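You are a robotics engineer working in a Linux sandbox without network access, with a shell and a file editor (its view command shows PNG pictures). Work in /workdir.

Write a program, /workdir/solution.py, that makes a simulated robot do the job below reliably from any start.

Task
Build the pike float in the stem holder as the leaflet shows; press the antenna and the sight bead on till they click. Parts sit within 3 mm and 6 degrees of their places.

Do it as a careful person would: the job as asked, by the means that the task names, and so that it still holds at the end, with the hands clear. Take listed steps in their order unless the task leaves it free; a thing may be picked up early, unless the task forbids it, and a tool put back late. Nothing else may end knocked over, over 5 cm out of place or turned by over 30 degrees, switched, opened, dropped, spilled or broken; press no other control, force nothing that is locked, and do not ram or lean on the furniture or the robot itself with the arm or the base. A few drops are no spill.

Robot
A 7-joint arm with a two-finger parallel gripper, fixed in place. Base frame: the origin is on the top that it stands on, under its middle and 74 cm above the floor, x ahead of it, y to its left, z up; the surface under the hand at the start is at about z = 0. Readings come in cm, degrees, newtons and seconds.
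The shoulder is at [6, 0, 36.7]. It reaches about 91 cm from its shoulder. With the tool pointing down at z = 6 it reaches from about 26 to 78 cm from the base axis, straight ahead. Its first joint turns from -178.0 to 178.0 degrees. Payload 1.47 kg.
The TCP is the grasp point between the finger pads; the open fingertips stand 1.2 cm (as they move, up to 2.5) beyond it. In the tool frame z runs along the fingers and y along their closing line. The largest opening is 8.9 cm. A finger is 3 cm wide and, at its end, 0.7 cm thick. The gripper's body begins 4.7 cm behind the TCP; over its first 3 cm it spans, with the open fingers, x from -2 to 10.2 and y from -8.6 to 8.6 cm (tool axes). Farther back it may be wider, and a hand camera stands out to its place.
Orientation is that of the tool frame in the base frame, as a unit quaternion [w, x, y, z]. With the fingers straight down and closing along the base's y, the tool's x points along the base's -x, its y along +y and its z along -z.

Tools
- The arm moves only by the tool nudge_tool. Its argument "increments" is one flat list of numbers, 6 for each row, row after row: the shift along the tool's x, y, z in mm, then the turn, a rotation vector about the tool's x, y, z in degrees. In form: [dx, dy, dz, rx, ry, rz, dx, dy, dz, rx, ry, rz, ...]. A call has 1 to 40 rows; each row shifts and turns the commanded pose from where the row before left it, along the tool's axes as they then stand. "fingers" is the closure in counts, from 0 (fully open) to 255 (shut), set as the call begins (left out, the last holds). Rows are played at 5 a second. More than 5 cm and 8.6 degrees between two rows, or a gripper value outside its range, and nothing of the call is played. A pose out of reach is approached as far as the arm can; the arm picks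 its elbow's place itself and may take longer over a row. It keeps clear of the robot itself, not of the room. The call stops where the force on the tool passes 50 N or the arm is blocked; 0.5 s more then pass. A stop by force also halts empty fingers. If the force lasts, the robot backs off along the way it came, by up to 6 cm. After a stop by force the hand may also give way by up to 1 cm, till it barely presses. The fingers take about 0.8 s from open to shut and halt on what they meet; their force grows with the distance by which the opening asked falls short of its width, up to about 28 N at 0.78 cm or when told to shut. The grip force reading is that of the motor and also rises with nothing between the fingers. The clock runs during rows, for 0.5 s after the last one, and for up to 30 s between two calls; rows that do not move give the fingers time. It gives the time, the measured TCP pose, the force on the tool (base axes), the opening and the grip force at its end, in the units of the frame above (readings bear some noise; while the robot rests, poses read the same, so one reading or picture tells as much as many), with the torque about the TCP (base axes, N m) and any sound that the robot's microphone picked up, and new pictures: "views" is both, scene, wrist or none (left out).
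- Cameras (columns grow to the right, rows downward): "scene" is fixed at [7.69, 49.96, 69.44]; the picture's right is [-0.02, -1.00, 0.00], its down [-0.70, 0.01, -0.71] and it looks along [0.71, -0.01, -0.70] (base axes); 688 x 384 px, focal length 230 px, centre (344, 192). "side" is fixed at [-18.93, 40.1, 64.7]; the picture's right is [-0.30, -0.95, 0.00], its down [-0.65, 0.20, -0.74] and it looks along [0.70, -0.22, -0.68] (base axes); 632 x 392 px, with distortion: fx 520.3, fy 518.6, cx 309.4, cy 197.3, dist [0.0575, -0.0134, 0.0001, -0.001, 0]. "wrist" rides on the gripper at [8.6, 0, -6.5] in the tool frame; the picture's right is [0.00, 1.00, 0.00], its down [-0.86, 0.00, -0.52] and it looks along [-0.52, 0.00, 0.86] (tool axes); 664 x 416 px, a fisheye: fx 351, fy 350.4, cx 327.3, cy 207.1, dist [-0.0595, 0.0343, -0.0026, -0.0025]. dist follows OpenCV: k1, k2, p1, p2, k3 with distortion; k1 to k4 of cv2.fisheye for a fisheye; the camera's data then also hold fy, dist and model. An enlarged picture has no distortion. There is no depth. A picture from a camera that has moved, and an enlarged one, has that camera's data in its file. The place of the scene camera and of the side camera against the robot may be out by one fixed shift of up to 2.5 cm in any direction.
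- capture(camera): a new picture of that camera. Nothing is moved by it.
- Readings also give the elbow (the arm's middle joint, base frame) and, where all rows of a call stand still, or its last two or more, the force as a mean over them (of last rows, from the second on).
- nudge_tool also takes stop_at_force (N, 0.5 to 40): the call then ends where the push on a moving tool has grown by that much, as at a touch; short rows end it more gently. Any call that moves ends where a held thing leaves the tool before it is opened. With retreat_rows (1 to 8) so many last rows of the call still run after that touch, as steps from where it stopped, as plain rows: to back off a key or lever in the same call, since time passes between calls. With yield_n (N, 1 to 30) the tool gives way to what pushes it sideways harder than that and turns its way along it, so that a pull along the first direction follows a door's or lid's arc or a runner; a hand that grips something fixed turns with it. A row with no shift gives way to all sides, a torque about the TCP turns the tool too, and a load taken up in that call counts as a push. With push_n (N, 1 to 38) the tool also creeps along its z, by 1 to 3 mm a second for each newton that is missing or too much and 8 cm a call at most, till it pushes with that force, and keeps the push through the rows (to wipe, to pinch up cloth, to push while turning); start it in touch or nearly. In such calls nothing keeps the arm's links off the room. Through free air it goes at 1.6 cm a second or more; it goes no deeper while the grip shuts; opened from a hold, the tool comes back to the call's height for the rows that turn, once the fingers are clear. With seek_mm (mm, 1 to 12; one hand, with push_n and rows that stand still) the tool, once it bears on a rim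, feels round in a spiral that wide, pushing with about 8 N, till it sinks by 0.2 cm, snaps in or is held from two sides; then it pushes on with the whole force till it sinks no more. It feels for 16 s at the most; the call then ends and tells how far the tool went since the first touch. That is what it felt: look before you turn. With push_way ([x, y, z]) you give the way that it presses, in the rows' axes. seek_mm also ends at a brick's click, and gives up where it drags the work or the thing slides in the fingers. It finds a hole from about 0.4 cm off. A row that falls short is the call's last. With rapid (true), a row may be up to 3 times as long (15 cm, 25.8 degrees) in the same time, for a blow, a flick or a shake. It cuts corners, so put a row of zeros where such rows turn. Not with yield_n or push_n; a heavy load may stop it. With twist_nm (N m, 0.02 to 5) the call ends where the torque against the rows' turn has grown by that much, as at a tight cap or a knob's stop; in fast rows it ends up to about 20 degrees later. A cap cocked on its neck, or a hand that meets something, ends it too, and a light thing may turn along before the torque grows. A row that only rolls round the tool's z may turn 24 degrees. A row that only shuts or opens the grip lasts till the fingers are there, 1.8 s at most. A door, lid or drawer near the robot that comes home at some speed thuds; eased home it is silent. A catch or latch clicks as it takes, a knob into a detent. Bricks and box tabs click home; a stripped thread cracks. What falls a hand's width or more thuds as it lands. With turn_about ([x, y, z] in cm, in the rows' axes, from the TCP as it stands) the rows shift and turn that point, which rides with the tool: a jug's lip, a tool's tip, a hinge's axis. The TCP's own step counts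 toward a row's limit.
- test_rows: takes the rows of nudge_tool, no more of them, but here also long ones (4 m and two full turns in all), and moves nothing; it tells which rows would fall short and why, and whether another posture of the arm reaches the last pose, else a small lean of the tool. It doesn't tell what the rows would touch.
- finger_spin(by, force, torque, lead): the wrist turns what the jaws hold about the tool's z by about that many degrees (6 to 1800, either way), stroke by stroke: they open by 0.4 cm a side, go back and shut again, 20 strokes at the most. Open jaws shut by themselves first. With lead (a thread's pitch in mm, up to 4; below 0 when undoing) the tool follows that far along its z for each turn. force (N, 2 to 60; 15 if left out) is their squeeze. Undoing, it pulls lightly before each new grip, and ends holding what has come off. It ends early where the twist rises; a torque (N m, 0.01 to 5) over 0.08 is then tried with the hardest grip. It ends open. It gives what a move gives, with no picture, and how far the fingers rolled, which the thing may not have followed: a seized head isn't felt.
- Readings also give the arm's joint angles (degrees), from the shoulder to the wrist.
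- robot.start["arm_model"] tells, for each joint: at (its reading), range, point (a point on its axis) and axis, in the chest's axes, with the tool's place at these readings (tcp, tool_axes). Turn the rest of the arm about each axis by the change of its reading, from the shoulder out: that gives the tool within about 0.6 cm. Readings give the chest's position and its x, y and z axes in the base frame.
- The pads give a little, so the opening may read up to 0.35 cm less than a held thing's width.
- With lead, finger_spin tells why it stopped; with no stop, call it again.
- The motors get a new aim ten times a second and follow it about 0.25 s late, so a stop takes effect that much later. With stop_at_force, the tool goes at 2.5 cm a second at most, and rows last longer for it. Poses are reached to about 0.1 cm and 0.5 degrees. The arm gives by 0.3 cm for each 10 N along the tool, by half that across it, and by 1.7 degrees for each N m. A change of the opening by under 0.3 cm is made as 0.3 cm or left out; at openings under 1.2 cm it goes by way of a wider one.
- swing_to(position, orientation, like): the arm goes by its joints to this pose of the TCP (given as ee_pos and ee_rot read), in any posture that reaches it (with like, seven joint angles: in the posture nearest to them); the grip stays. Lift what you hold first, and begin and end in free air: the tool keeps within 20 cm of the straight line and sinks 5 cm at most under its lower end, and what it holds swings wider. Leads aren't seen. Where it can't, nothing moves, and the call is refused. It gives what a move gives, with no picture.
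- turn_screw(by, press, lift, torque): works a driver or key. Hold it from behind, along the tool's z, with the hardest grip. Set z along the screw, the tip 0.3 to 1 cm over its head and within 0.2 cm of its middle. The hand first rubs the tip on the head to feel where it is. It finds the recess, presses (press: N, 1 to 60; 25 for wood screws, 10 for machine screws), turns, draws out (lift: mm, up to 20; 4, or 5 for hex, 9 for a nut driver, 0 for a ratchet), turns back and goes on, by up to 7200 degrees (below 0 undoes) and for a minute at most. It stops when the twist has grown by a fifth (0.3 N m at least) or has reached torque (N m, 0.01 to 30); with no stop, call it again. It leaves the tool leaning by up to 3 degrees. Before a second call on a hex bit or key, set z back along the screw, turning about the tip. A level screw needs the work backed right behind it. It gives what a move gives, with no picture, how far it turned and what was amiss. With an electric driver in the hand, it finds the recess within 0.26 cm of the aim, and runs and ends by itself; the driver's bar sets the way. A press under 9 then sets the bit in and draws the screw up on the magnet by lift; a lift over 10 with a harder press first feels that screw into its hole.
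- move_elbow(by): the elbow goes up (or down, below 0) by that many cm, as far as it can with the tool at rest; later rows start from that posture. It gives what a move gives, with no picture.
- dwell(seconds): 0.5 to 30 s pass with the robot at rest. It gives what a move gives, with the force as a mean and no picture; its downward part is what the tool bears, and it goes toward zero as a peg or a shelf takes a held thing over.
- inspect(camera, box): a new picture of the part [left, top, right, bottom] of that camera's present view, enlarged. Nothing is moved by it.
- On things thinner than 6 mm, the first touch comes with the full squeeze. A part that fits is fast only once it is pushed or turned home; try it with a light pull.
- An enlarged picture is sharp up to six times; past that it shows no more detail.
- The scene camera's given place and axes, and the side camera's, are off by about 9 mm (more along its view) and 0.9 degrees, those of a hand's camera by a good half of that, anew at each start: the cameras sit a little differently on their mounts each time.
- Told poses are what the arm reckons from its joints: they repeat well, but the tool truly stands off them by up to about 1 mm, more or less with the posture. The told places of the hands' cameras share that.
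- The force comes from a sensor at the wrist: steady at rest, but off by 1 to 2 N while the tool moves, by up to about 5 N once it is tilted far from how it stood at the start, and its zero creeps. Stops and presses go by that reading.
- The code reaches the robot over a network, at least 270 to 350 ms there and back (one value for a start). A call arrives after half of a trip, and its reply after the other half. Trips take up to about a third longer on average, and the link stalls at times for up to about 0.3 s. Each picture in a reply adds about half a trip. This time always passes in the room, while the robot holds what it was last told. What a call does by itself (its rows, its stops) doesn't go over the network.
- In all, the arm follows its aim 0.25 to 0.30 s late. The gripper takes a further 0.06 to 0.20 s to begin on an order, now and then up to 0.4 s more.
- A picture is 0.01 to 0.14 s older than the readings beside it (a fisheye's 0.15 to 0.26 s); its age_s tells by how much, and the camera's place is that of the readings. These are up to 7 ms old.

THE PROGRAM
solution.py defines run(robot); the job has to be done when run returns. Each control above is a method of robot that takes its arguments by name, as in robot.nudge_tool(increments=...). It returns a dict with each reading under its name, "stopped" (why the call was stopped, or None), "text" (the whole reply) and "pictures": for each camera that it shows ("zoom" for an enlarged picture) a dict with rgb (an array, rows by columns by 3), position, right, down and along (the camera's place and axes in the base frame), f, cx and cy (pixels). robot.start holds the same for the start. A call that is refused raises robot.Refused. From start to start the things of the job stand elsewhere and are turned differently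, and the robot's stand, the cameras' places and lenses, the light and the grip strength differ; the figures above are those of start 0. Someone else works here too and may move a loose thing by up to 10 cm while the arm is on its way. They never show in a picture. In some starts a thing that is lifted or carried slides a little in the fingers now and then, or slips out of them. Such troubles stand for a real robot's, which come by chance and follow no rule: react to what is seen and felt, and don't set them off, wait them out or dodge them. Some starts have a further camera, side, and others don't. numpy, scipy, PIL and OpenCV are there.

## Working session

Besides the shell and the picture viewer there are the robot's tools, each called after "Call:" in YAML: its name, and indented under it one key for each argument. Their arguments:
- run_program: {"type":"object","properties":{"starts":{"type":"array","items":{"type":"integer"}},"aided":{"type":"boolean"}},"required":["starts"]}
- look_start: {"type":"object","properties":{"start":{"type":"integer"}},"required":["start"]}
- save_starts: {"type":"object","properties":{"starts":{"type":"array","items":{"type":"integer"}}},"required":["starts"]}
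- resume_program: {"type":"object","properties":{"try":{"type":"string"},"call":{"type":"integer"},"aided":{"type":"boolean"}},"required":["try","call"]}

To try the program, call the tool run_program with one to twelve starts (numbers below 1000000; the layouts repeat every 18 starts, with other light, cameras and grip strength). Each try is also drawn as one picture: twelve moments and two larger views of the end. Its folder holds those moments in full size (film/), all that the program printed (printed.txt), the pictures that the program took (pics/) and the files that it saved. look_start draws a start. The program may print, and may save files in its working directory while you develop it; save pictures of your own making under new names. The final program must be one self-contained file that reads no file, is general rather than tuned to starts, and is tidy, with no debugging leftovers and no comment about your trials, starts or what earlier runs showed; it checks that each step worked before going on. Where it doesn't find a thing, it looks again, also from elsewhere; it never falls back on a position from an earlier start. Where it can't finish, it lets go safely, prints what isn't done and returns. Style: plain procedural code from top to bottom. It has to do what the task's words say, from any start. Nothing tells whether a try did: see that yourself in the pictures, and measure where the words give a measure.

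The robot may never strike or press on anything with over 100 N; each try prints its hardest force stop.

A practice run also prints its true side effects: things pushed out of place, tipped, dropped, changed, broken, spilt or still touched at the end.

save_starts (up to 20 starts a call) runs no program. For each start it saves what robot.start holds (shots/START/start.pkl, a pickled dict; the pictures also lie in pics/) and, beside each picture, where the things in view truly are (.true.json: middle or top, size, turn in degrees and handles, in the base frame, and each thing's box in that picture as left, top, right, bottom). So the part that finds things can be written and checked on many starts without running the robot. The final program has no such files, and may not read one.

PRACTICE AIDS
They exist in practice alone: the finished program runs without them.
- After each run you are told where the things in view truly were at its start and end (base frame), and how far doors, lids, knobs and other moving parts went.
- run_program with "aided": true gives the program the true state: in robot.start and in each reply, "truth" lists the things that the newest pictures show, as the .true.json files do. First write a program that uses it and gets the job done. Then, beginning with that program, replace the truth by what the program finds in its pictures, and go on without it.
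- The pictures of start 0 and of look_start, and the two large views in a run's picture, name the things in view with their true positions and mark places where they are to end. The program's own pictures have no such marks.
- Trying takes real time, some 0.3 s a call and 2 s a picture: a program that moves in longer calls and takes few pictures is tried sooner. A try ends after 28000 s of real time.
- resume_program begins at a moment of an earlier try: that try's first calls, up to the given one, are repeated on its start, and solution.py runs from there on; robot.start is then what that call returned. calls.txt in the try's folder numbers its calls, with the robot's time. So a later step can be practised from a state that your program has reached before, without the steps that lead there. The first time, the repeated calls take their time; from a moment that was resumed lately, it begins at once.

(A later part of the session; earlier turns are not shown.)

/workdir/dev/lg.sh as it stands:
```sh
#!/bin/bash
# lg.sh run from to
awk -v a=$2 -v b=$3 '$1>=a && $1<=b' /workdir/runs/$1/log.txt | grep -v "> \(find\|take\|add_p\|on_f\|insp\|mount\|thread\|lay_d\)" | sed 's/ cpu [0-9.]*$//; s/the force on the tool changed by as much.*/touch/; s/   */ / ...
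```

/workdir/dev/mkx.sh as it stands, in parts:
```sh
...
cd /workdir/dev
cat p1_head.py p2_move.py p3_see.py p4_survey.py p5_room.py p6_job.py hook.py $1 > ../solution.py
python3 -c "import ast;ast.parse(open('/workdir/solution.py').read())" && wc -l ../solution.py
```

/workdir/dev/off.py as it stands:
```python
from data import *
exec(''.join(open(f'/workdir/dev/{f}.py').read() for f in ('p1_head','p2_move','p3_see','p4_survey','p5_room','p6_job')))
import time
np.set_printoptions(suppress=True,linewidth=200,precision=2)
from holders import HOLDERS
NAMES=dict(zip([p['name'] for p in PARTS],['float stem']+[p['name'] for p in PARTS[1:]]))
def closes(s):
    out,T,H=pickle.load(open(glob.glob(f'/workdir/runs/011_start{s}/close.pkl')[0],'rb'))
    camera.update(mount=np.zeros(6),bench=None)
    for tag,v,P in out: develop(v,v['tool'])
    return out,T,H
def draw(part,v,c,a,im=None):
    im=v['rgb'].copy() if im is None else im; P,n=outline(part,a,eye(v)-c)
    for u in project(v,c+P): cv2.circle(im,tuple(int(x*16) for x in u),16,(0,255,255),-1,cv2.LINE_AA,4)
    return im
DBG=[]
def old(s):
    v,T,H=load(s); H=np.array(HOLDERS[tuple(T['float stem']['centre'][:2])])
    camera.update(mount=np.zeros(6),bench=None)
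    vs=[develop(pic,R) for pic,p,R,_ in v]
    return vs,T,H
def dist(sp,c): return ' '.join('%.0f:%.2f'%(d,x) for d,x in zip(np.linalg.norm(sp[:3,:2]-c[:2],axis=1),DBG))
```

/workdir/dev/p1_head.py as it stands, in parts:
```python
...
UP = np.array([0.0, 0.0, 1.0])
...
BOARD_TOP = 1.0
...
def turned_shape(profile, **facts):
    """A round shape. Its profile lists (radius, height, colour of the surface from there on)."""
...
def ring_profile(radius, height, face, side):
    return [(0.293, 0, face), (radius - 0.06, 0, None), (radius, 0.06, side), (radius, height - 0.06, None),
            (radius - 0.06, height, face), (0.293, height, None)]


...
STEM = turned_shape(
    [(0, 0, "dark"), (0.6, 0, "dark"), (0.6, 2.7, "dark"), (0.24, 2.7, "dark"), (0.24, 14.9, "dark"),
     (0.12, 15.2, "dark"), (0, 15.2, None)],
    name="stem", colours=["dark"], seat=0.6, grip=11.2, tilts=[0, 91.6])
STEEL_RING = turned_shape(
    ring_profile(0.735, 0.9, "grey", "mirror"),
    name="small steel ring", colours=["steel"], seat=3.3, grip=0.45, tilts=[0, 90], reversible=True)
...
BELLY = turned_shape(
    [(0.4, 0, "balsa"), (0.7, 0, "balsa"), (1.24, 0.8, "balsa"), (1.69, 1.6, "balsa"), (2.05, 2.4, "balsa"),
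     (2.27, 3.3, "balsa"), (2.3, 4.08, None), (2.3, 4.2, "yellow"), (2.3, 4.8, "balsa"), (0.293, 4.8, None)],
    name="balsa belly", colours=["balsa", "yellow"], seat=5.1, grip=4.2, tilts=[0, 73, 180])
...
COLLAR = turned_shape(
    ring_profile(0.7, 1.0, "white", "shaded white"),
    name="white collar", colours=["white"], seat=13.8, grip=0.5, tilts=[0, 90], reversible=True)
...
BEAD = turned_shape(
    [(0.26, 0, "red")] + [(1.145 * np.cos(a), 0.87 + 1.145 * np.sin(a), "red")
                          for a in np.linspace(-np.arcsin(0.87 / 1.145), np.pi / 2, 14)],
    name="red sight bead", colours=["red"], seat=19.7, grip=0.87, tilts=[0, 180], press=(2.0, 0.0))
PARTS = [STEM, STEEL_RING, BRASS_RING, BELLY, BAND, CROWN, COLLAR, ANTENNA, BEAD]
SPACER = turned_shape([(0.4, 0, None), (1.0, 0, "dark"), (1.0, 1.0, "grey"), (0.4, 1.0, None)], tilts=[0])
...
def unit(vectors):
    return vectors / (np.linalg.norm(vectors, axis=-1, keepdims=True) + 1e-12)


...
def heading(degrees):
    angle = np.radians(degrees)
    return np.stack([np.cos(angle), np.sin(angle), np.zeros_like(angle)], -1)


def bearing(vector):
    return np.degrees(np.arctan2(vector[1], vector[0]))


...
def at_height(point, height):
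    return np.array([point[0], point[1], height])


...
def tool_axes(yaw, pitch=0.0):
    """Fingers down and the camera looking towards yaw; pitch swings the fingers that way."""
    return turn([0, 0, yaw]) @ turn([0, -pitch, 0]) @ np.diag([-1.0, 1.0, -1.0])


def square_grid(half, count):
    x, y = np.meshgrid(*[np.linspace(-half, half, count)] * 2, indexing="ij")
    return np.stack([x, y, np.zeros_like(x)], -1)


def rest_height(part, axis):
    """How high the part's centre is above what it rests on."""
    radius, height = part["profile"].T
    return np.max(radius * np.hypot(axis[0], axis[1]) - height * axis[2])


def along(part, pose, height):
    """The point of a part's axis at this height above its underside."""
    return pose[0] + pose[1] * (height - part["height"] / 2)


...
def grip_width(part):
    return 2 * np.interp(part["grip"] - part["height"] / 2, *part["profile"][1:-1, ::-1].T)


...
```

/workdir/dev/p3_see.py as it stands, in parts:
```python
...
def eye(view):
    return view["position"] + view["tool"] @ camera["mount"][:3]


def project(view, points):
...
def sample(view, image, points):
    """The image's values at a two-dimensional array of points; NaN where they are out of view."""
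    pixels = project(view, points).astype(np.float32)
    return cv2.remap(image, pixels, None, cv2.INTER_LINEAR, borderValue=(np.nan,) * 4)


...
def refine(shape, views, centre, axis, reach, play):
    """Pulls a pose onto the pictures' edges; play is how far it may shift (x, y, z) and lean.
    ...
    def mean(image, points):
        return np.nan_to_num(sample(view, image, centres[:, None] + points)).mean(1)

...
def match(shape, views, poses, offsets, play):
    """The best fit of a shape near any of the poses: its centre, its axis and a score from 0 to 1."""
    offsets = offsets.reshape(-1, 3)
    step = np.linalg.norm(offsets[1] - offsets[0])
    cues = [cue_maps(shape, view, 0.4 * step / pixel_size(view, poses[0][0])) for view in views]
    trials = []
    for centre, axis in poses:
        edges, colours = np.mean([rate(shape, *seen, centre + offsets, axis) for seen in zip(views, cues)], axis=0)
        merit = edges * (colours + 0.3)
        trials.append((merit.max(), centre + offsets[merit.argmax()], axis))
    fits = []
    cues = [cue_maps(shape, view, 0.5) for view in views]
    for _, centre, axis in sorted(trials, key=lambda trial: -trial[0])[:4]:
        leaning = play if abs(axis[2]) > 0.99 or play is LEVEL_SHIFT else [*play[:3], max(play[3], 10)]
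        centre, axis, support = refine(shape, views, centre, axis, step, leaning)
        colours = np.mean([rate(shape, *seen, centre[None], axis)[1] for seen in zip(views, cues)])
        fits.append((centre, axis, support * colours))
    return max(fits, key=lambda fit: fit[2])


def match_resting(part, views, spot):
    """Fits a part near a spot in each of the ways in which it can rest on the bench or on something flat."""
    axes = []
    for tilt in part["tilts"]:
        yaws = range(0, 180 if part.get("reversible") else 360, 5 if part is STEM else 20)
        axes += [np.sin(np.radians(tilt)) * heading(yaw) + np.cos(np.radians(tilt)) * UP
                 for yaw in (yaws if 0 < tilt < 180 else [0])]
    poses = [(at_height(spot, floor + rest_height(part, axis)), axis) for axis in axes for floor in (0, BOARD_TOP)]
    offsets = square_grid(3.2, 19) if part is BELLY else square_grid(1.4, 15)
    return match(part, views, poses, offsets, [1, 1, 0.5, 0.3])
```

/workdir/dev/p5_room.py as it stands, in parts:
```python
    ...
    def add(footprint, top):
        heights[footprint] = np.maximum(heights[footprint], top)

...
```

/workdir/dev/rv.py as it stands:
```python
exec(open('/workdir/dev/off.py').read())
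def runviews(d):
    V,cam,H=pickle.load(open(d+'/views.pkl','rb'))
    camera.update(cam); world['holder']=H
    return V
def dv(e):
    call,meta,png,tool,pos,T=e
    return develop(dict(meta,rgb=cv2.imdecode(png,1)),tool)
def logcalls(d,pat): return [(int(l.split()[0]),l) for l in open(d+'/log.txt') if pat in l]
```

View /workdir/dev/a.png

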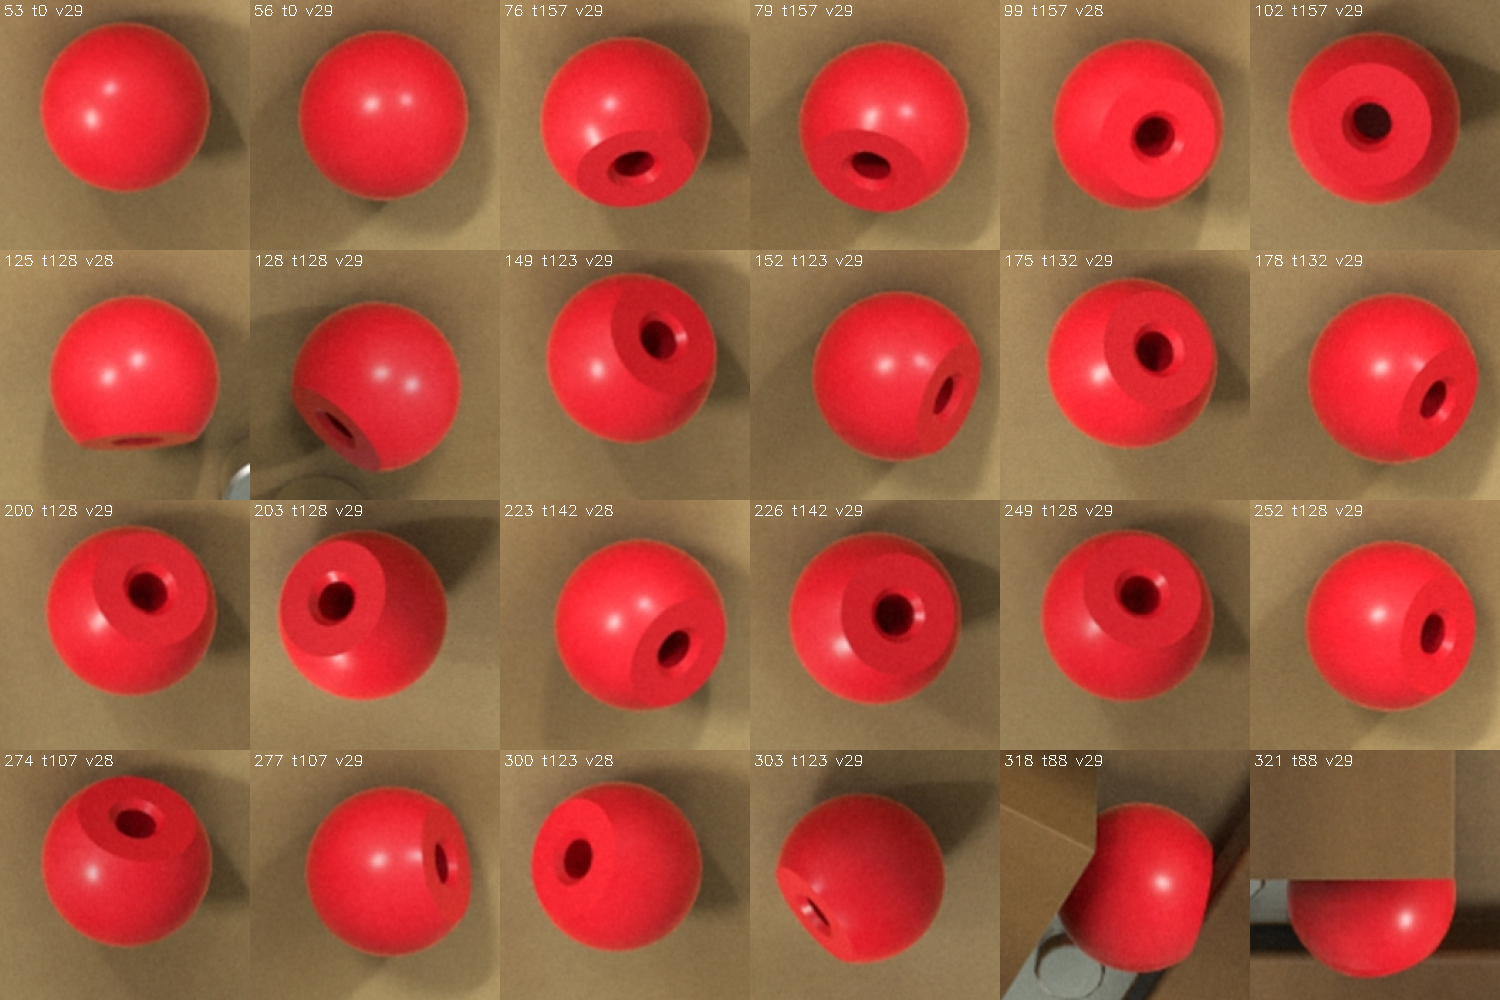

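```bash
cd /workdir/dev; cat > t31.py <<'E'
exec(open('rv.py').read())
def bead_pose(views, pose):
    ball = along(BEAD, pose, BEAD["grip"])
    tilts, yaws = np.radians(np.arange(50, 181, 3.0)), np.arange(0, 360, 3.0)
    axes = (np.sin(tilts)[:, None, None] * heading(yaws) + np.cos(tilts)[:, None, None] * UP).reshape(-1, 3)
    across = unit(np.cross(axes, UP) + [1e-6, 0, 0])
    circle = heading(np.arange(0.0, 360, 30))[:, :2] @ np.stack([across, np.cross(axes, across)], 1)
    contrast = 0
    for view in views:
        hole, face = (sample(view, np.log(view["smooth"][..., 0] + 6), (ball - BEAD["grip"] * axes)[:, None] + radius * circle) for radius in (0.13, 0.55))
        contrast += np.nan_to_num(face.min(1) - hole.mean(1)) * (axes @ unit(ball - eye(view)) > 0.15)
    return contrast.max(), axes[contrast.argmax()], ball
import sys
for d in ['020_start1','019_start2','019_start1','019_start3','019_start4','019_start13']:
    V=runviews('/workdir/runs/'+d)
    Z=[e for e in V if e[1].get('model')!='fisheye' and e[0]>50]
    ims=[]
    for e0,e1 in zip(Z,Z[1:]):
        if e1[0]-e0[0]!=3 : continue
        t=e1[5]['red sight bead']; c=np.array(t['centre'])
        if c[2]>3: continue
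        u=[project(dict(e[1],tool=e[3]),c) for e in (e0,e1)]
        if max(abs(x-400).max() for x in u)>300 and max(abs(x/np.array([e0[1]['cx'],e0[1]['cy']])-1).max() for x in u)>0.35: continue
        vs=[dv(e0),dv(e1)]
        p=match_resting(dict(BEAD,tilts=[0]),vs,c+[.3,-.2,0])
        s,a,ball=bead_pose(vs,p[:2])
        f=match(BEAD,vs,[(ball+a*(BEAD['height']/2-0.87),a)],square_grid(0.2,5),[1,1,0.5,10])
        print(d,e1[0],'true',c,t['tilt'],'| upright',p[0],'%.2f'%p[2],'| contrast %.2f tilt %.0f yaw %.0f'%(s,np.degrees(np.arccos(a[2])),bearing(a)),'| fit',f[0],'%.0f %.0f %.2f'%(np.degrees(np.arccos(f[1][2])),bearing(f[1]),f[2]))
        if e1[0]>340 and d=='020_start1': break
E
python3 t31.py
```

```text
020_start1 56 true [  3.7 -55.2   1. ] 0 | upright [  3.75 -55.08   0.92] 0.94 | contrast 0.00 tilt 50 yaw 0 | fit [  3.85 -55.08   0.87] 45 4 0.94
020_start1 79 true [  3.5 -51.9   1. ] 157 | upright [  3.55 -51.78   1.3 ] 0.95 | contrast 1.74 tilt 167 yaw 84 | fit [  3.55 -51.73   1.03] 161 94 0.94
020_start1 102 true [  3.8 -53.8   0.9] 157 | upright [  3.95 -53.65   1.23] 0.94 | contrast 2.31 tilt 155 yaw -120 | fit [  3.91 -53.69   0.97] 155 -131 0.79
020_start1 128 true [  7.4 -60.7   1. ] 128 | upright [  7.54 -60.72   1.2 ] 0.79 | contrast 0.00 tilt 50 yaw 0 | fit [  7.63 -60.72   1.17] 40 2 0.78
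020_start1 152 true [  3.7 -54.3   1. ] 123 | upright [  3.87 -54.05   1.23] 0.94 | contrast 1.34 tilt 131 yaw -132 | fit [  3.79 -54.11   1.03] 126 -139 0.89
020_start1 178 true [  3.  -53.9   1. ] 132 | upright [  3.16 -53.71   1.26] 0.96 | contrast 1.78 tilt 140 yaw -129 | fit [  3.09 -53.77   1.03] 135 -136 0.88
020_start1 203 true [  2.6 -53.4   1. ] 128 | upright [  2.74 -53.19   1.2 ] 0.92 | contrast 2.04 tilt 137 yaw -129 | fit [  2.68 -53.27   0.96] 133 -130 0.86
020_start1 226 true [  4.2 -55.4   0.9] 142 | upright [  4.37 -55.23   1.28] 0.95 | contrast 2.18 tilt 149 yaw -159 | fit [  4.29 -55.25   1.03] 145 -167 0.89
020_start1 252 true [  3.2 -53.6   1. ] 128 | upright [  3.29 -53.39   1.31] 0.95 | contrast 1.74 tilt 134 yaw -114 | fit [  3.24 -53.48   1.08] 132 -121 0.88
020_start1 277 true [  3.9 -53.6   1. ] 107 | upright [  3.99 -53.39   1.19] 0.95 | contrast 1.01 tilt 116 yaw -108 | fit [  3.94 -53.5    1.01] 111 -115 0.90
020_start1 303 true [  2.3 -55.2   1. ] 123 | upright [  2.24 -55.02   1.19] 0.89 | contrast 0.89 tilt 131 yaw -57 | fit [  2.3  -55.11   0.96] 128 -52 0.85
020_start1 321 true [ 14.8 -42.4   1.1] 88 | upright [ 14.85 -42.17   1.32] 0.51 | contrast 0.02 tilt 95 yaw 162 | fit [ 14.72 -42.13   1.18] 94 162 0.43
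020_start1 339 true [ 14.8 -42.4   1.1] 88 | upright [ 14.84 -42.14   1.3 ] 0.50 | contrast 0.00 tilt 50 yaw 0 | fit [ 14.94 -42.14   1.25] 48 -1 0.49
020_start1 357 true [ 14.8 -42.4   1.1] 88 | upright [ 14.85 -42.16   1.31] 0.52 | contrast 0.00 tilt 95 yaw 162 | fit [ 14.72 -42.11   1.18] 90 158 0.42
019_start2 570 true [75.3 22.3  1. ] 0 | upright [75.3  22.39  1.12] 0.91 | contrast 0.00 tilt 50 yaw 0 | fit [75.4  22.39  1.07] 46 -1 0.90
019_start2 608 true [39.4 15.5  0.9] 142 | upright [39.42 15.45  1.22] 0.88 | contrast 1.35 tilt 149 yaw 78 | fit [39.43 15.53  0.98] 145 79 0.79
019_start2 764 true [48.8 13.2  1. ] 0 | upright [48.82 13.31  0.97] 0.92 | contrast 0.00 tilt 50 yaw 0 | fit [48.91 13.31  0.93] 41 5 0.89
019_start1 99 true [ 21.  -61.4   1. ] 0 | upright [ 21.1  -61.31   0.91] 0.89 | contrast 0.00 tilt 50 yaw 0 | fit [ 21.19 -61.31   0.85] 45 4 0.86
019_start1 477 true [ 21.  -61.4   1. ] 0 | upright [ 21.1  -61.28   1.01] 0.91 | contrast 0.00 tilt 50 yaw 0 | fit [ 21.2  -61.27   0.97] 43 4 0.89
019_start3 506 true [56.9 35.6  1. ] 0 | upright [56.93 35.57  0.9 ] 0.73 | contrast 0.00 tilt 50 yaw 0 | fit [57.03 35.58  0.84] 52 4 0.72
019_start3 609 true [56.9 35.6  1. ] 0 | upright [56.89 35.57  0.93] 0.92 | contrast 0.00 tilt 50 yaw 0 | fit [56.99 35.57  0.89] 45 -3 0.93
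019_start4 656 true [56.2 37.6  1. ] 0 | upright [56.18 37.65  0.95] 0.95 | contrast 0.00 tilt 50 yaw 0 | fit [56.27 37.65  0.91] 43 -3 0.93
019_start13 443 true [ 26.4 -24.8   1. ] 0 | upright [ 26.4  -24.79   0.98] 0.83 | contrast 0.00 tilt 128 yaw -87 | fit [ 26.4  -24.89   0.77] 134 -85 0.64
```

```bash
cd /workdir/dev; ./lg.sh 019_start3 205 231 170 | grep -v " - nudge\| - swing"; grep "spots balsa" ../runs/019_start3/log.txt | head -2 | cut -c1-260; ./lg.sh 019_start5 0 60 170 | grep -v " - nudge\| - swing" | grep -v "match shape" | head -20
```

```text
 206 450.4 < match large brass ring ([56.59 21.57 4.62], [ 0. -0.01 1. ], 0.79) TRUE [56.5, 21.7, 4.7] tilt 0
 206 450.4 < on_float ([56.59 21.57 4.62], [ 0. -0.01 1. ]) TRUE [56.5, 21.7, 4.7] tilt 0
 206 450.4 < add_part True TRUE [56.5, 21.7, 4.7] tilt 0
 212 458.2 < match balsa belly ([38.07 16.75 2.43], [ 0. -0. -1.], 0.68) TRUE [38.0, 16.8, 2.4] tilt 180
 218 474.3 < match balsa belly ([82.42 13.24 3. ], [-0.9 -0.32 0.29], 0.00) TRUE [38.0, 16.8, 2.4] tilt 180
 224 485.2 < match balsa belly ([78.03 16.4 2.96], [-0.17 0.94 0.29], 0.00) TRUE [38.0, 16.8, 2.4] tilt 180
 230 495.9 < match balsa belly ([47.18 35.17 1.52], [-0.19 -0.95 0.26], 0.11) TRUE [38.0, 16.8, 2.4] tilt 180
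  37   62.8       spots balsa belly ([38.4  16.72], [79.4  13.72], [76.65 18.97], [81.65 31.47], [47.4  33.72], [79.15 -9.03]) ([38.01 16.72  2.05], [-0.  0. -1.]) TRUE [38.0, 16.8, 2.4] tilt 180
 164  334.8       spots balsa belly ([38.15 16.97], [79.15 13.97], [75.9  19.22], [47.15 33.22], [84.65 13.72], [72.65 14.22]) ([38.03 16.71  2.19], [ 0. -0. -1.]) TRUE [38.0, 16.8, 2.4] tilt 180
 5 10.8 < holder_spot (view, view) [[37.91 8.08 3. ]] 
 5 10.8 > study_holder [37.91 8.08 3. ]
 37 54.7 < holder_spot (view, view, view, view, view, view) [[23.78 9.52 3. ]] 
```

```bash
cd /workdir/dev; cat stats.py; python3 stats.py 019 | cut -c1-230
```

```text
import re,sys,glob,collections,numpy as np
S=collections.defaultdict(list)
for d in sum([glob.glob('/workdir/runs/%s*'%a) for a in sys.argv[1:]],[]):
    stack=[];n=0
    for l in open(d+'/log.txt'):
        m=re.match(r'\s*(\d+)\s+[\d.]+\s+([<>]) (\w+)',l)
        if not m: continue
        if m[2]=='>': stack.append(m[3]); n=0; continue
        if stack and stack[-1]==m[3]: stack.pop(); continue
        if m[3]=='match' and stack:
            k=re.search(r'match (.*?) \(\[(.*?)\], \[(.*?)\], ([\d.]+)\)( TRUE (\[.*?\]))?',l)
            if not k or not k[6]: 
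                if k and stack[-1]=='mount': S['mount',k[1],True].append(float(k[4]))
                continue
            if stack[-1] not in('find','take','on_float','inspect_held'): continue
            n+=1
            e=np.linalg.norm(np.array(k[2].split(),float)-np.array(eval(k[6])))
            S[stack[-1]+(str(n) if stack[-1] in('take','inspect_held') else ''),k[1],bool(e<0.6)].append(float(k[4]))
for k in sorted(S): print(k,' '.join('%d'%(100*x) for x in sorted(S[k])))
('find', 'balsa belly', False) 0 0 0 0 0 0 0 0 0 0 0 1 2 6 7 9 10 11 12
('find', 'balsa belly', True) 68 69 71 73 79 79 91 93 96 97 99
('find', 'black band', True) 91 92 93 97 99
('find', 'large brass ring', True) 95 95 96 97 98 99 99
('find', 'lime antenna', True) 83 88 90 91 93 94 96
('find', 'orange crown', True) 93 94 95 96 97 98 99
('find', 'red sight bead', False) 0
('find', 'red sight bead', True) 87 88 91 91 92 92 95
('find', 'small steel ring', False) 27 34 40 41 44 63 64 65 67 70 73
('find', 'small steel ring', True) 79 88 90 91 92
('find', 'stem', False) 4 5 6 6 6 7 7 7 8 8 8 8 8 8 9 9 9 9 9 9 10 10 10 10 11 11 12 13 13 13 13 13 14 14 14 14 15 15 15 15 15 15 15 16 16 16 17 18 19 19 19 20 20 22 22 23 24 24 25 28 30 30 35
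('find', 'stem', True) 62 70 71 71 72
('find', 'white collar', False) 34 35 36 40 40 46 47 47 47 48 52 54 55 56 56 56 59 62
('find', 'white collar', True) 84 87 98 99 99 100
('inspect_held1', 'balsa belly', True) 31 38 55 70 72
('inspect_held1', 'black band', True) 84 84 92 96 99
('inspect_held1', 'large brass ring', True) 88 93 93 95 97
('inspect_held1', 'lime antenna', True) 57 62 63 65 73
('inspect_held1', 'orange crown', True) 53 53 63 65 72
('inspect_held1', 'red sight bead', True) 47 65 73 76 77 82
('inspect_held1', 'small steel ring', True) 75 82 83 88 96
('inspect_held1', 'stem', True) 54 56 57 67 73
('inspect_held1', 'white collar', True) 28 30 31 40 43
('inspect_held2', 'balsa belly', True) 31 38 55 67 72
('inspect_held2', 'black band', True) 87 93 95 96 98
('inspect_held2', 'large brass ring', True) 89 93 94 97 99
('inspect_held2', 'lime antenna', False) 60
('inspect_held2', 'lime antenna', True) 63 63 65 77
('inspect_held2', 'orange crown', False) 45
('inspect_held2', 'orange crown', True) 47 63 64 67
('inspect_held2', 'red sight bead', True) 50 67 74 76 76 82
('inspect_held2', 'small steel ring', True) 75 83 84 88 94
('inspect_held2', 'stem', False) 61
('inspect_held2', 'stem', True) 59 61 71 72
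('inspect_held2', 'white collar', False) 19
('inspect_held2', 'white collar', True) 30 32 40 44
('mount', 'shape', True) 51 52 53 53 60 64 68 74 74 75 77 79 85 87 89 90 91 91 91 91 92 92 93 93 93 94 95 96 96 96 98 98 99 99 100 100 100 100 100 100
('on_float', 'balsa belly', True) 65 80 84 85 86
('on_float', 'black band', True) 85 89 91 91 92
('on_float', 'large brass ring', True) 79 79 81 83 83
('on_float', 'lime antenna', True) 79 80 81 89 91 92 92 93 94 94
('on_float', 'orange crown', True) 84 84 84 86 87
('on_float', 'red sight bead', False) 0
('on_float', 'red sight bead', True) 90 91 92 93 93 94 94 97 98 98
('on_float', 'small steel ring', True) 82 83 83 85 87
('on_float', 'stem', False) 0 0 0 1 1 1 1 6 6
('on_float', 'stem', True) 56 60 63 65 66
('on_float', 'white collar', True) 33 45 54 55 56 79
('take1', 'balsa belly', True) 33 54 73 94 94 95 95 96 99
('take1', 'black band', True) 96 97 97 98 99
('take1', 'large brass ring', True) 93 95 96 97 100 100
('take1', 'lime antenna', True) 90 90 92 92 93 93 94
('take1', 'orange crown', True) 85 92 95 95 98 98 98
('take1', 'red sight bead', True) 82 87 88 88 89 89 90
('take1', 'small steel ring', True) 91 95 98 98 99
('take1', 'stem', True) 60 64 67 70 72
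('take1', 'white collar', False) 0
('take1', 'white collar', True) 86 91 95 99 99 99
('take2', 'balsa belly', True) 17 26 31 49 50 56 62 64 79
('take2', 'black band', True) 79 79 89 90 94
('take2', 'large brass ring', False) 0
('take2', 'large brass ring', True) 31 87 92 92 95
('take2', 'lime antenna', True) 39 55 56 60 67 69 80
('take2', 'orange crown', True) 60 61 64 71 76 89
('take2', 'red sight bead', True) 46 65 70 75 79 80 80
('take2', 'small steel ring', True) 91 94 95 96 97
('take2', 'stem', True) 53 54 59 63 64
('take2', 'white collar', True) 31 46 76 80 81 90
```

```bash
cd /workdir/dev; cat > t32.py <<'E'
exec(open('rv.py').read())
C2=turned_shape(ring_profile(0.7, 1.0, "shaded white", "shaded white"),name="c2",tilts=[0,90],reversible=True)
import sys
d='/workdir/runs/'+sys.argv[1]
V=runviews(d); byc={e[0]:e for e in V}
seen=set()
for c,l in logcalls(d,'< match'):
    k=re.search(r'match (small steel ring|white collar) \(\[(.*?)\], \[(.*?)\], ([\d.]+)\)',l)
    if not k or c in seen or c not in byc or c-3 not in byc or byc[c][1].get('model')=='fisheye': continue
    seen.add(c); p=np.array(k[2].split(),float); T=byc[c][5]
    near=min(T.values(),key=lambda t:np.linalg.norm(np.array(t['centre'])-p)); dd=np.linalg.norm(np.array(near['centre'])-p)
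    vs=[dv(byc[c-3]),dv(byc[c])]
    if p[2]>3:
        if 'collar' in k[1]: print(sys.argv[1],c,'on float',['%.2f'%match(s,vs,[(p,UP)],square_grid(0.8,9),[1,1,1,2])[2] for s in (COLLAR,C2)])
        continue
    out=[]
    for s in (STEEL_RING,COLLAR,C2,SPACER):
        f=match_resting(s,vs,p); out.append('%.2f/%.1f/%.0f'%(f[2],f[0][2]-rest_height(s,f[1]),np.degrees(np.arccos(abs(f[1][2])))))
    print(sys.argv[1],c,near['name'] if dd<1 else 'other',out)
E
for r in 019_start1 019_start2 019_start3 019_start4 019_start13 012_start10 013_start12; do python3 t32.py $r > o_$r.txt 2>&1 & done; wait; cat o_0*.txt | sort -k3,4 | cut -c1-140; rm o_0*.txt; nproc
```

```text
012_start10 327 on float ['0.07', '0.23']
012_start10 361 on float ['0.54', '0.89']
013_start12 385 on float ['0.19', '0.24']
013_start12 400 on float ['0.60', '0.83']
019_start1 389 on float ['0.05', '0.24']
019_start1 408 on float ['0.55', '0.84']
019_start13 364 on float ['0.07', '0.22']
019_start13 379 on float ['0.79', '0.91']
019_start2 406 on float ['0.08', '0.21']
019_start2 425 on float ['0.54', '0.71']
019_start3 525 on float ['0.10', '0.23']
019_start3 542 on float ['0.57', '0.78']
019_start4 402 on float ['0.11', '0.24']
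019_start4 417 on float ['0.33', '0.83']
019_start4 581 on float ['0.45', '0.87']
019_start4 467 other ['0.26/0.9/90', '0.47/-0.7/68', '0.42/-0.4/86', '0.13/0.0/0']
019_start4 495 other ['0.28/0.4/87', '0.47/-0.7/65', '0.40/-0.4/86', '0.13/0.0/0']
019_start4 569 other ['0.28/1.0/89', '0.35/-0.4/89', '0.56/-0.4/69', '0.13/0.0/0']
019_start4 374 other ['0.34/-0.0/80', '0.46/-0.1/87', '0.48/-0.1/87', '0.24/-0.3/0']
019_start4 445 other ['0.34/-0.6/0', '0.57/-0.7/73', '0.59/-0.7/73', '0.15/0.1/0']
019_start4 473 other ['0.36/0.6/86', '0.48/-0.5/66', '0.48/-0.5/66', '0.09/0.4/0']
019_start4 439 other ['0.37/0.5/87', '0.48/-0.5/65', '0.48/-0.5/65', '0.10/0.4/0']
019_start4 575 other ['0.37/0.7/89', '0.48/-0.6/69', '0.48/-0.6/69', '0.11/0.3/0']
019_start4 537 other ['0.38/0.5/87', '0.47/-0.5/64', '0.47/-0.5/64', '0.09/0.9/0']
019_start13 91 other ['0.43/-0.2/0', '0.68/-0.3/75', '0.68/-0.3/75', '0.16/0.3/0']
019_start4 543 other ['0.44/-0.9/61', '0.56/-0.7/68', '0.57/-0.7/68', '0.16/0.3/0']
019_start1 360 other ['0.45/-0.5/61', '0.57/-0.2/77', '0.46/-0.4/86', '0.17/0.7/0']
019_start4 380 other ['0.58/-0.3/78', '0.52/0.2/84', '0.52/0.2/84', '0.16/0.0/0']
012_start10 114 small steel ring ['0.96/0.0/0', '0.36/-0.3/85', '0.69/0.0/0', '0.14/-0.1/0']
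013_start12 88 small steel ring ['0.90/0.0/0', '0.43/-0.3/90', '0.62/0.0/0', '0.16/-0.1/0']
019_start1 105 small steel ring ['0.90/-0.0/0', '0.41/-0.4/86', '0.65/-0.1/0', '0.14/-0.2/0']
019_start13 97 small steel ring ['0.92/-0.0/0', '0.56/-0.1/0', '0.66/-0.1/0', '0.11/-0.2/0']
019_start2 108 small steel ring ['0.89/0.1/0', '0.39/-0.3/86', '0.61/-0.0/0', '0.12/-0.2/0']
019_start3 110 small steel ring ['0.80/-0.0/0', '0.37/0.6/89', '0.60/-0.1/0', '0.11/-0.2/0']
019_start4 89 small steel ring ['0.90/-0.1/0', '0.47/-0.4/89', '0.65/-0.2/0', '0.14/-0.2/0']
012_start10 308 white collar ['0.63/0.2/0', '0.97/0.1/0', '0.98/0.1/0', '0.15/0.6/0']
013_start12 369 white collar ['0.63/0.1/0', '1.00/0.0/0', '1.00/0.0/0', '0.12/-0.1/0']
019_start1 366 white collar ['0.73/0.2/0', '0.84/0.1/0', '0.88/0.1/0', '0.17/1.2/0']
019_start13 347 white collar ['0.69/-0.2/79', '1.00/-0.0/0', '1.00/-0.0/0', '0.15/-0.2/0']
019_start2 349 white collar ['0.64/0.0/0', '0.99/0.0/0', '0.99/0.0/0', '0.16/0.1/0']
019_start2 387 white collar ['0.65/-0.0/78', '0.99/-0.0/0', '0.99/-0.0/0', '0.19/0.4/0']
019_start3 509 white collar ['0.63/0.0/0', '0.99/-0.0/0', '0.99/-0.0/0', '0.13/-0.1/0']
019_start4 386 white collar ['0.70/0.0/0', '0.87/0.0/0', '0.91/0.0/0', '0.19/-0.1/0']
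2
```

```bash
cd /workdir/dev; mkdir -p bak2; cp p?_*.py hook.py bak2/; python3 - <<'E'
import re
def sub(f,a,b,n=1):
    s=open(f).read(); assert s.count(a)>=1,(f,a); open(f,'w').write(s.replace(a,b) if n==0 else s.replace(a,b,n))
# parts
sub('p1_head.py','ring_profile(0.7, 1.0, "white", "shaded white")','ring_profile(0.7, 1.0, "shaded white", "shaded white")')
sub('p1_head.py','''    [(0.26, 0, "red")] + [(1.145 * np.cos(a), 0.87 + 1.145 * np.sin(a), "red")
                          for a in np.linspace(-np.arcsin(0.87 / 1.145), np.pi / 2, 14)],
    name="red sight bead", colours=["red"], seat=19.7, grip=0.87, tilts=[0, 180], press=(2.0, 0.0))''',
'''    [(0.26, 0.12, None), (0.38, 0, "red")]
    + [(1.145 * np.cos(a), 0.87 + 1.145 * np.sin(a), "red") for a in np.linspace(-0.863, np.pi / 2, 14)],
    name="red sight bead", colours=["red"], seat=19.7, grip=0.87, tilts=[0], press=(2.0, 0.0))''')
sub('p1_head.py','''def square_grid(''','''def levelled(axes):
    """The axes with the fingers pointing down, if they are steeply pitched; else as they are."""
    return axes if axes[2, 2] < -0.8 else tool_axes(bearing(axes[:, 1]) - 90)


def leaning(tilt, yaw):
    return np.sin(np.radians(tilt)) * heading(yaw) + np.cos(np.radians(tilt)) * UP


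def square_grid(''')
sub('p3_see.py','leaning = play if','freedom = play if')
sub('p3_see.py','step, leaning)','step, freedom)')
s=open('p3_see.py').read()
i=s.index('def match_resting')
s=s[:i]+'''def match_resting(part, views, spot):
    """Fits a part near a spot in each of the ways in which it can rest on the bench or on something flat.

    A fit that leans oddly or sinks into the bench gets a lower score.
    """
    yaws = range(0, 180 if part.get("reversible") else 360, 5 if part is STEM else 20)
    axes = [leaning(tilt, yaw) for tilt in part["tilts"] for yaw in (yaws if 0 < tilt < 180 else [0])]
    poses = [(at_height(spot, floor + rest_height(part, axis)), axis) for axis in axes for floor in (0, BOARD_TOP)]
    offsets = square_grid(3.2, 19) if part is BELLY else square_grid(1.4, 15)
    centre, axis, score = match(part, views, poses, offsets, [1, 1, 0.5, 0.3])
    lean = abs(np.degrees(np.arccos(np.clip(axis[2], -1, 1))) - np.array(part["tilts"])).min()
    return centre, axis, score - 0.01 * lean - max(rest_height(part, axis) - centre[2] - 0.2, 0)


def turn_bead(views, pose):
    """The pose of the bead, which can rest at any tilt, turned to where the views show its dark hole."""
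    ball, radius = along(BEAD, pose, BEAD["grip"]), BEAD["grip"]
    axes = np.concatenate([leaning(tilt, np.arange(0, 360, 3)) for tilt in range(50, 180, 3)])
    across = unit(np.cross(axes, UP))
    circle = heading(np.arange(0, 360, 30))[:, :2] @ np.stack([across, np.cross(axes, across)], 1)
    contrast = 0
    for view in views:
        red = np.log(view["smooth"][..., 0] + 6)
        hole = sample(view, red, ball - (radius - 0.1) * axes[:, None] + 0.13 * circle)
        face = sample(view, red, ball - radius * axes[:, None] + 0.55 * circle)
        contrast += np.nan_to_num(face.min(1) - hole.mean(1)) * (axes @ unit(ball - eye(view)) > 0.2)
    if contrast.max() < 0.25:
        return pose
    axis = axes[contrast.argmax()]
    return refine(BEAD, views, ball + axis * (BEAD["height"] / 2 - radius), axis, 0.1, [1, 1, 0.5, 10])[:2]


'''
open('p3_see.py','w').write(s)
E
cat > t31.py <<'E'
exec(open('rv.py').read())
for d in ['020_start1','019_start2']:
    V=runviews('/workdir/runs/'+d)
    Z=[e for e in V if e[1].get('model')!='fisheye' and e[0]>50]
    for e0,e1 in zip(Z,Z[1:]):
        if e1[0]-e0[0]!=3 : continue
        t=e1[5]['red sight bead']; c=np.array(t['centre'])
        if c[2]>3: continue
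        u=[project(dict(e[1],tool=e[3]),c) for e in (e0,e1)]
        if max(abs(x-400).max() for x in u)>300 and max(abs(x/np.array([e0[1]['cx'],e0[1]['cy']])-1).max() for x in u)>0.35: continue
        vs=[dv(e0),dv(e1)]
        p=match_resting(BEAD,vs,c+[.3,-.2,0])
        f=turn_bead(vs,p[:2])
        print(d,e1[0],'true',c,t['tilt'],'| upright',p[0],'%.2f'%p[2],'| fit',f[0],'%.0f %.0f'%(np.degrees(np.arccos(f[1][2])),bearing(f[1])))
        if e1[0]>320 and d=='020_start1': break
E
python3 t31.py; python3 -c "
exec(open('/workdir/dev/off.py').read())
print(grip_width(BEAD),BEAD['height'],BEAD['creased'][:4],BEAD['profile'][:4])"
```

```text
020_start1 56 true [  3.7 -55.2   1. ] 0 | upright [  3.75 -55.08   0.92] 0.94 | fit [  3.75 -55.08   0.92] 0 -130
020_start1 79 true [  3.5 -51.9   1. ] 157 | upright [  3.55 -51.78   1.3 ] 0.95 | fit [  3.55 -51.73   1.03] 160 95
020_start1 102 true [  3.8 -53.8   0.9] 157 | upright [  3.95 -53.65   1.24] 0.94 | fit [  3.91 -53.69   0.97] 156 -130
020_start1 128 true [  7.4 -60.7   1. ] 128 | upright [  7.54 -60.72   1.2 ] 0.79 | fit [  7.51 -60.61   0.96] 130 108
020_start1 152 true [  3.7 -54.3   1. ] 123 | upright [  3.87 -54.05   1.23] 0.94 | fit [  3.79 -54.12   1.02] 125 -140
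020_start1 178 true [  3.  -53.9   1. ] 132 | upright [  3.16 -53.71   1.26] 0.96 | fit [  3.09 -53.78   1.02] 134 -138
020_start1 203 true [  2.6 -53.4   1. ] 128 | upright [  2.74 -53.19   1.2 ] 0.92 | fit [  2.68 -53.27   0.98] 130 -128
020_start1 226 true [  4.2 -55.4   0.9] 142 | upright [  4.37 -55.23   1.28] 0.95 | fit [  4.29 -55.25   1.03] 144 -169
020_start1 252 true [  3.2 -53.6   1. ] 128 | upright [  3.29 -53.39   1.31] 0.95 | fit [  3.24 -53.49   1.07] 130 -121
020_start1 277 true [  3.9 -53.6   1. ] 107 | upright [  3.99 -53.39   1.19] 0.95 | fit [  3.94 -53.51   1.  ] 110 -114
020_start1 303 true [  2.3 -55.2   1. ] 123 | upright [  2.24 -55.02   1.19] 0.89 | fit [  2.3  -55.12   0.96] 124 -51
020_start1 321 true [ 14.8 -42.4   1.1] 88 | upright [ 14.85 -42.17   1.32] 0.51 | fit [ 14.85 -42.17   1.32] 0 77
019_start2 570 true [75.3 22.3  1. ] 0 | upright [75.3  22.39  1.12] 0.91 | fit [75.3  22.39  1.12] 0 87
019_start2 608 true [39.4 15.5  0.9] 142 | upright [39.42 15.45  1.22] 0.88 | fit [39.43 15.53  0.97] 144 78
019_start2 764 true [48.8 13.2  1. ] 0 | upright [48.82 13.31  0.97] 0.92 | fit [48.82 13.31  0.97] 0 15
2.280455068879749 2.015 [np.True_, np.True_, np.True_, False] [[ 0.26 -0.89]
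 [ 0.38 -1.01]
 [ 0.74 -1.01]
 [ 0.89 -0.85]]
```

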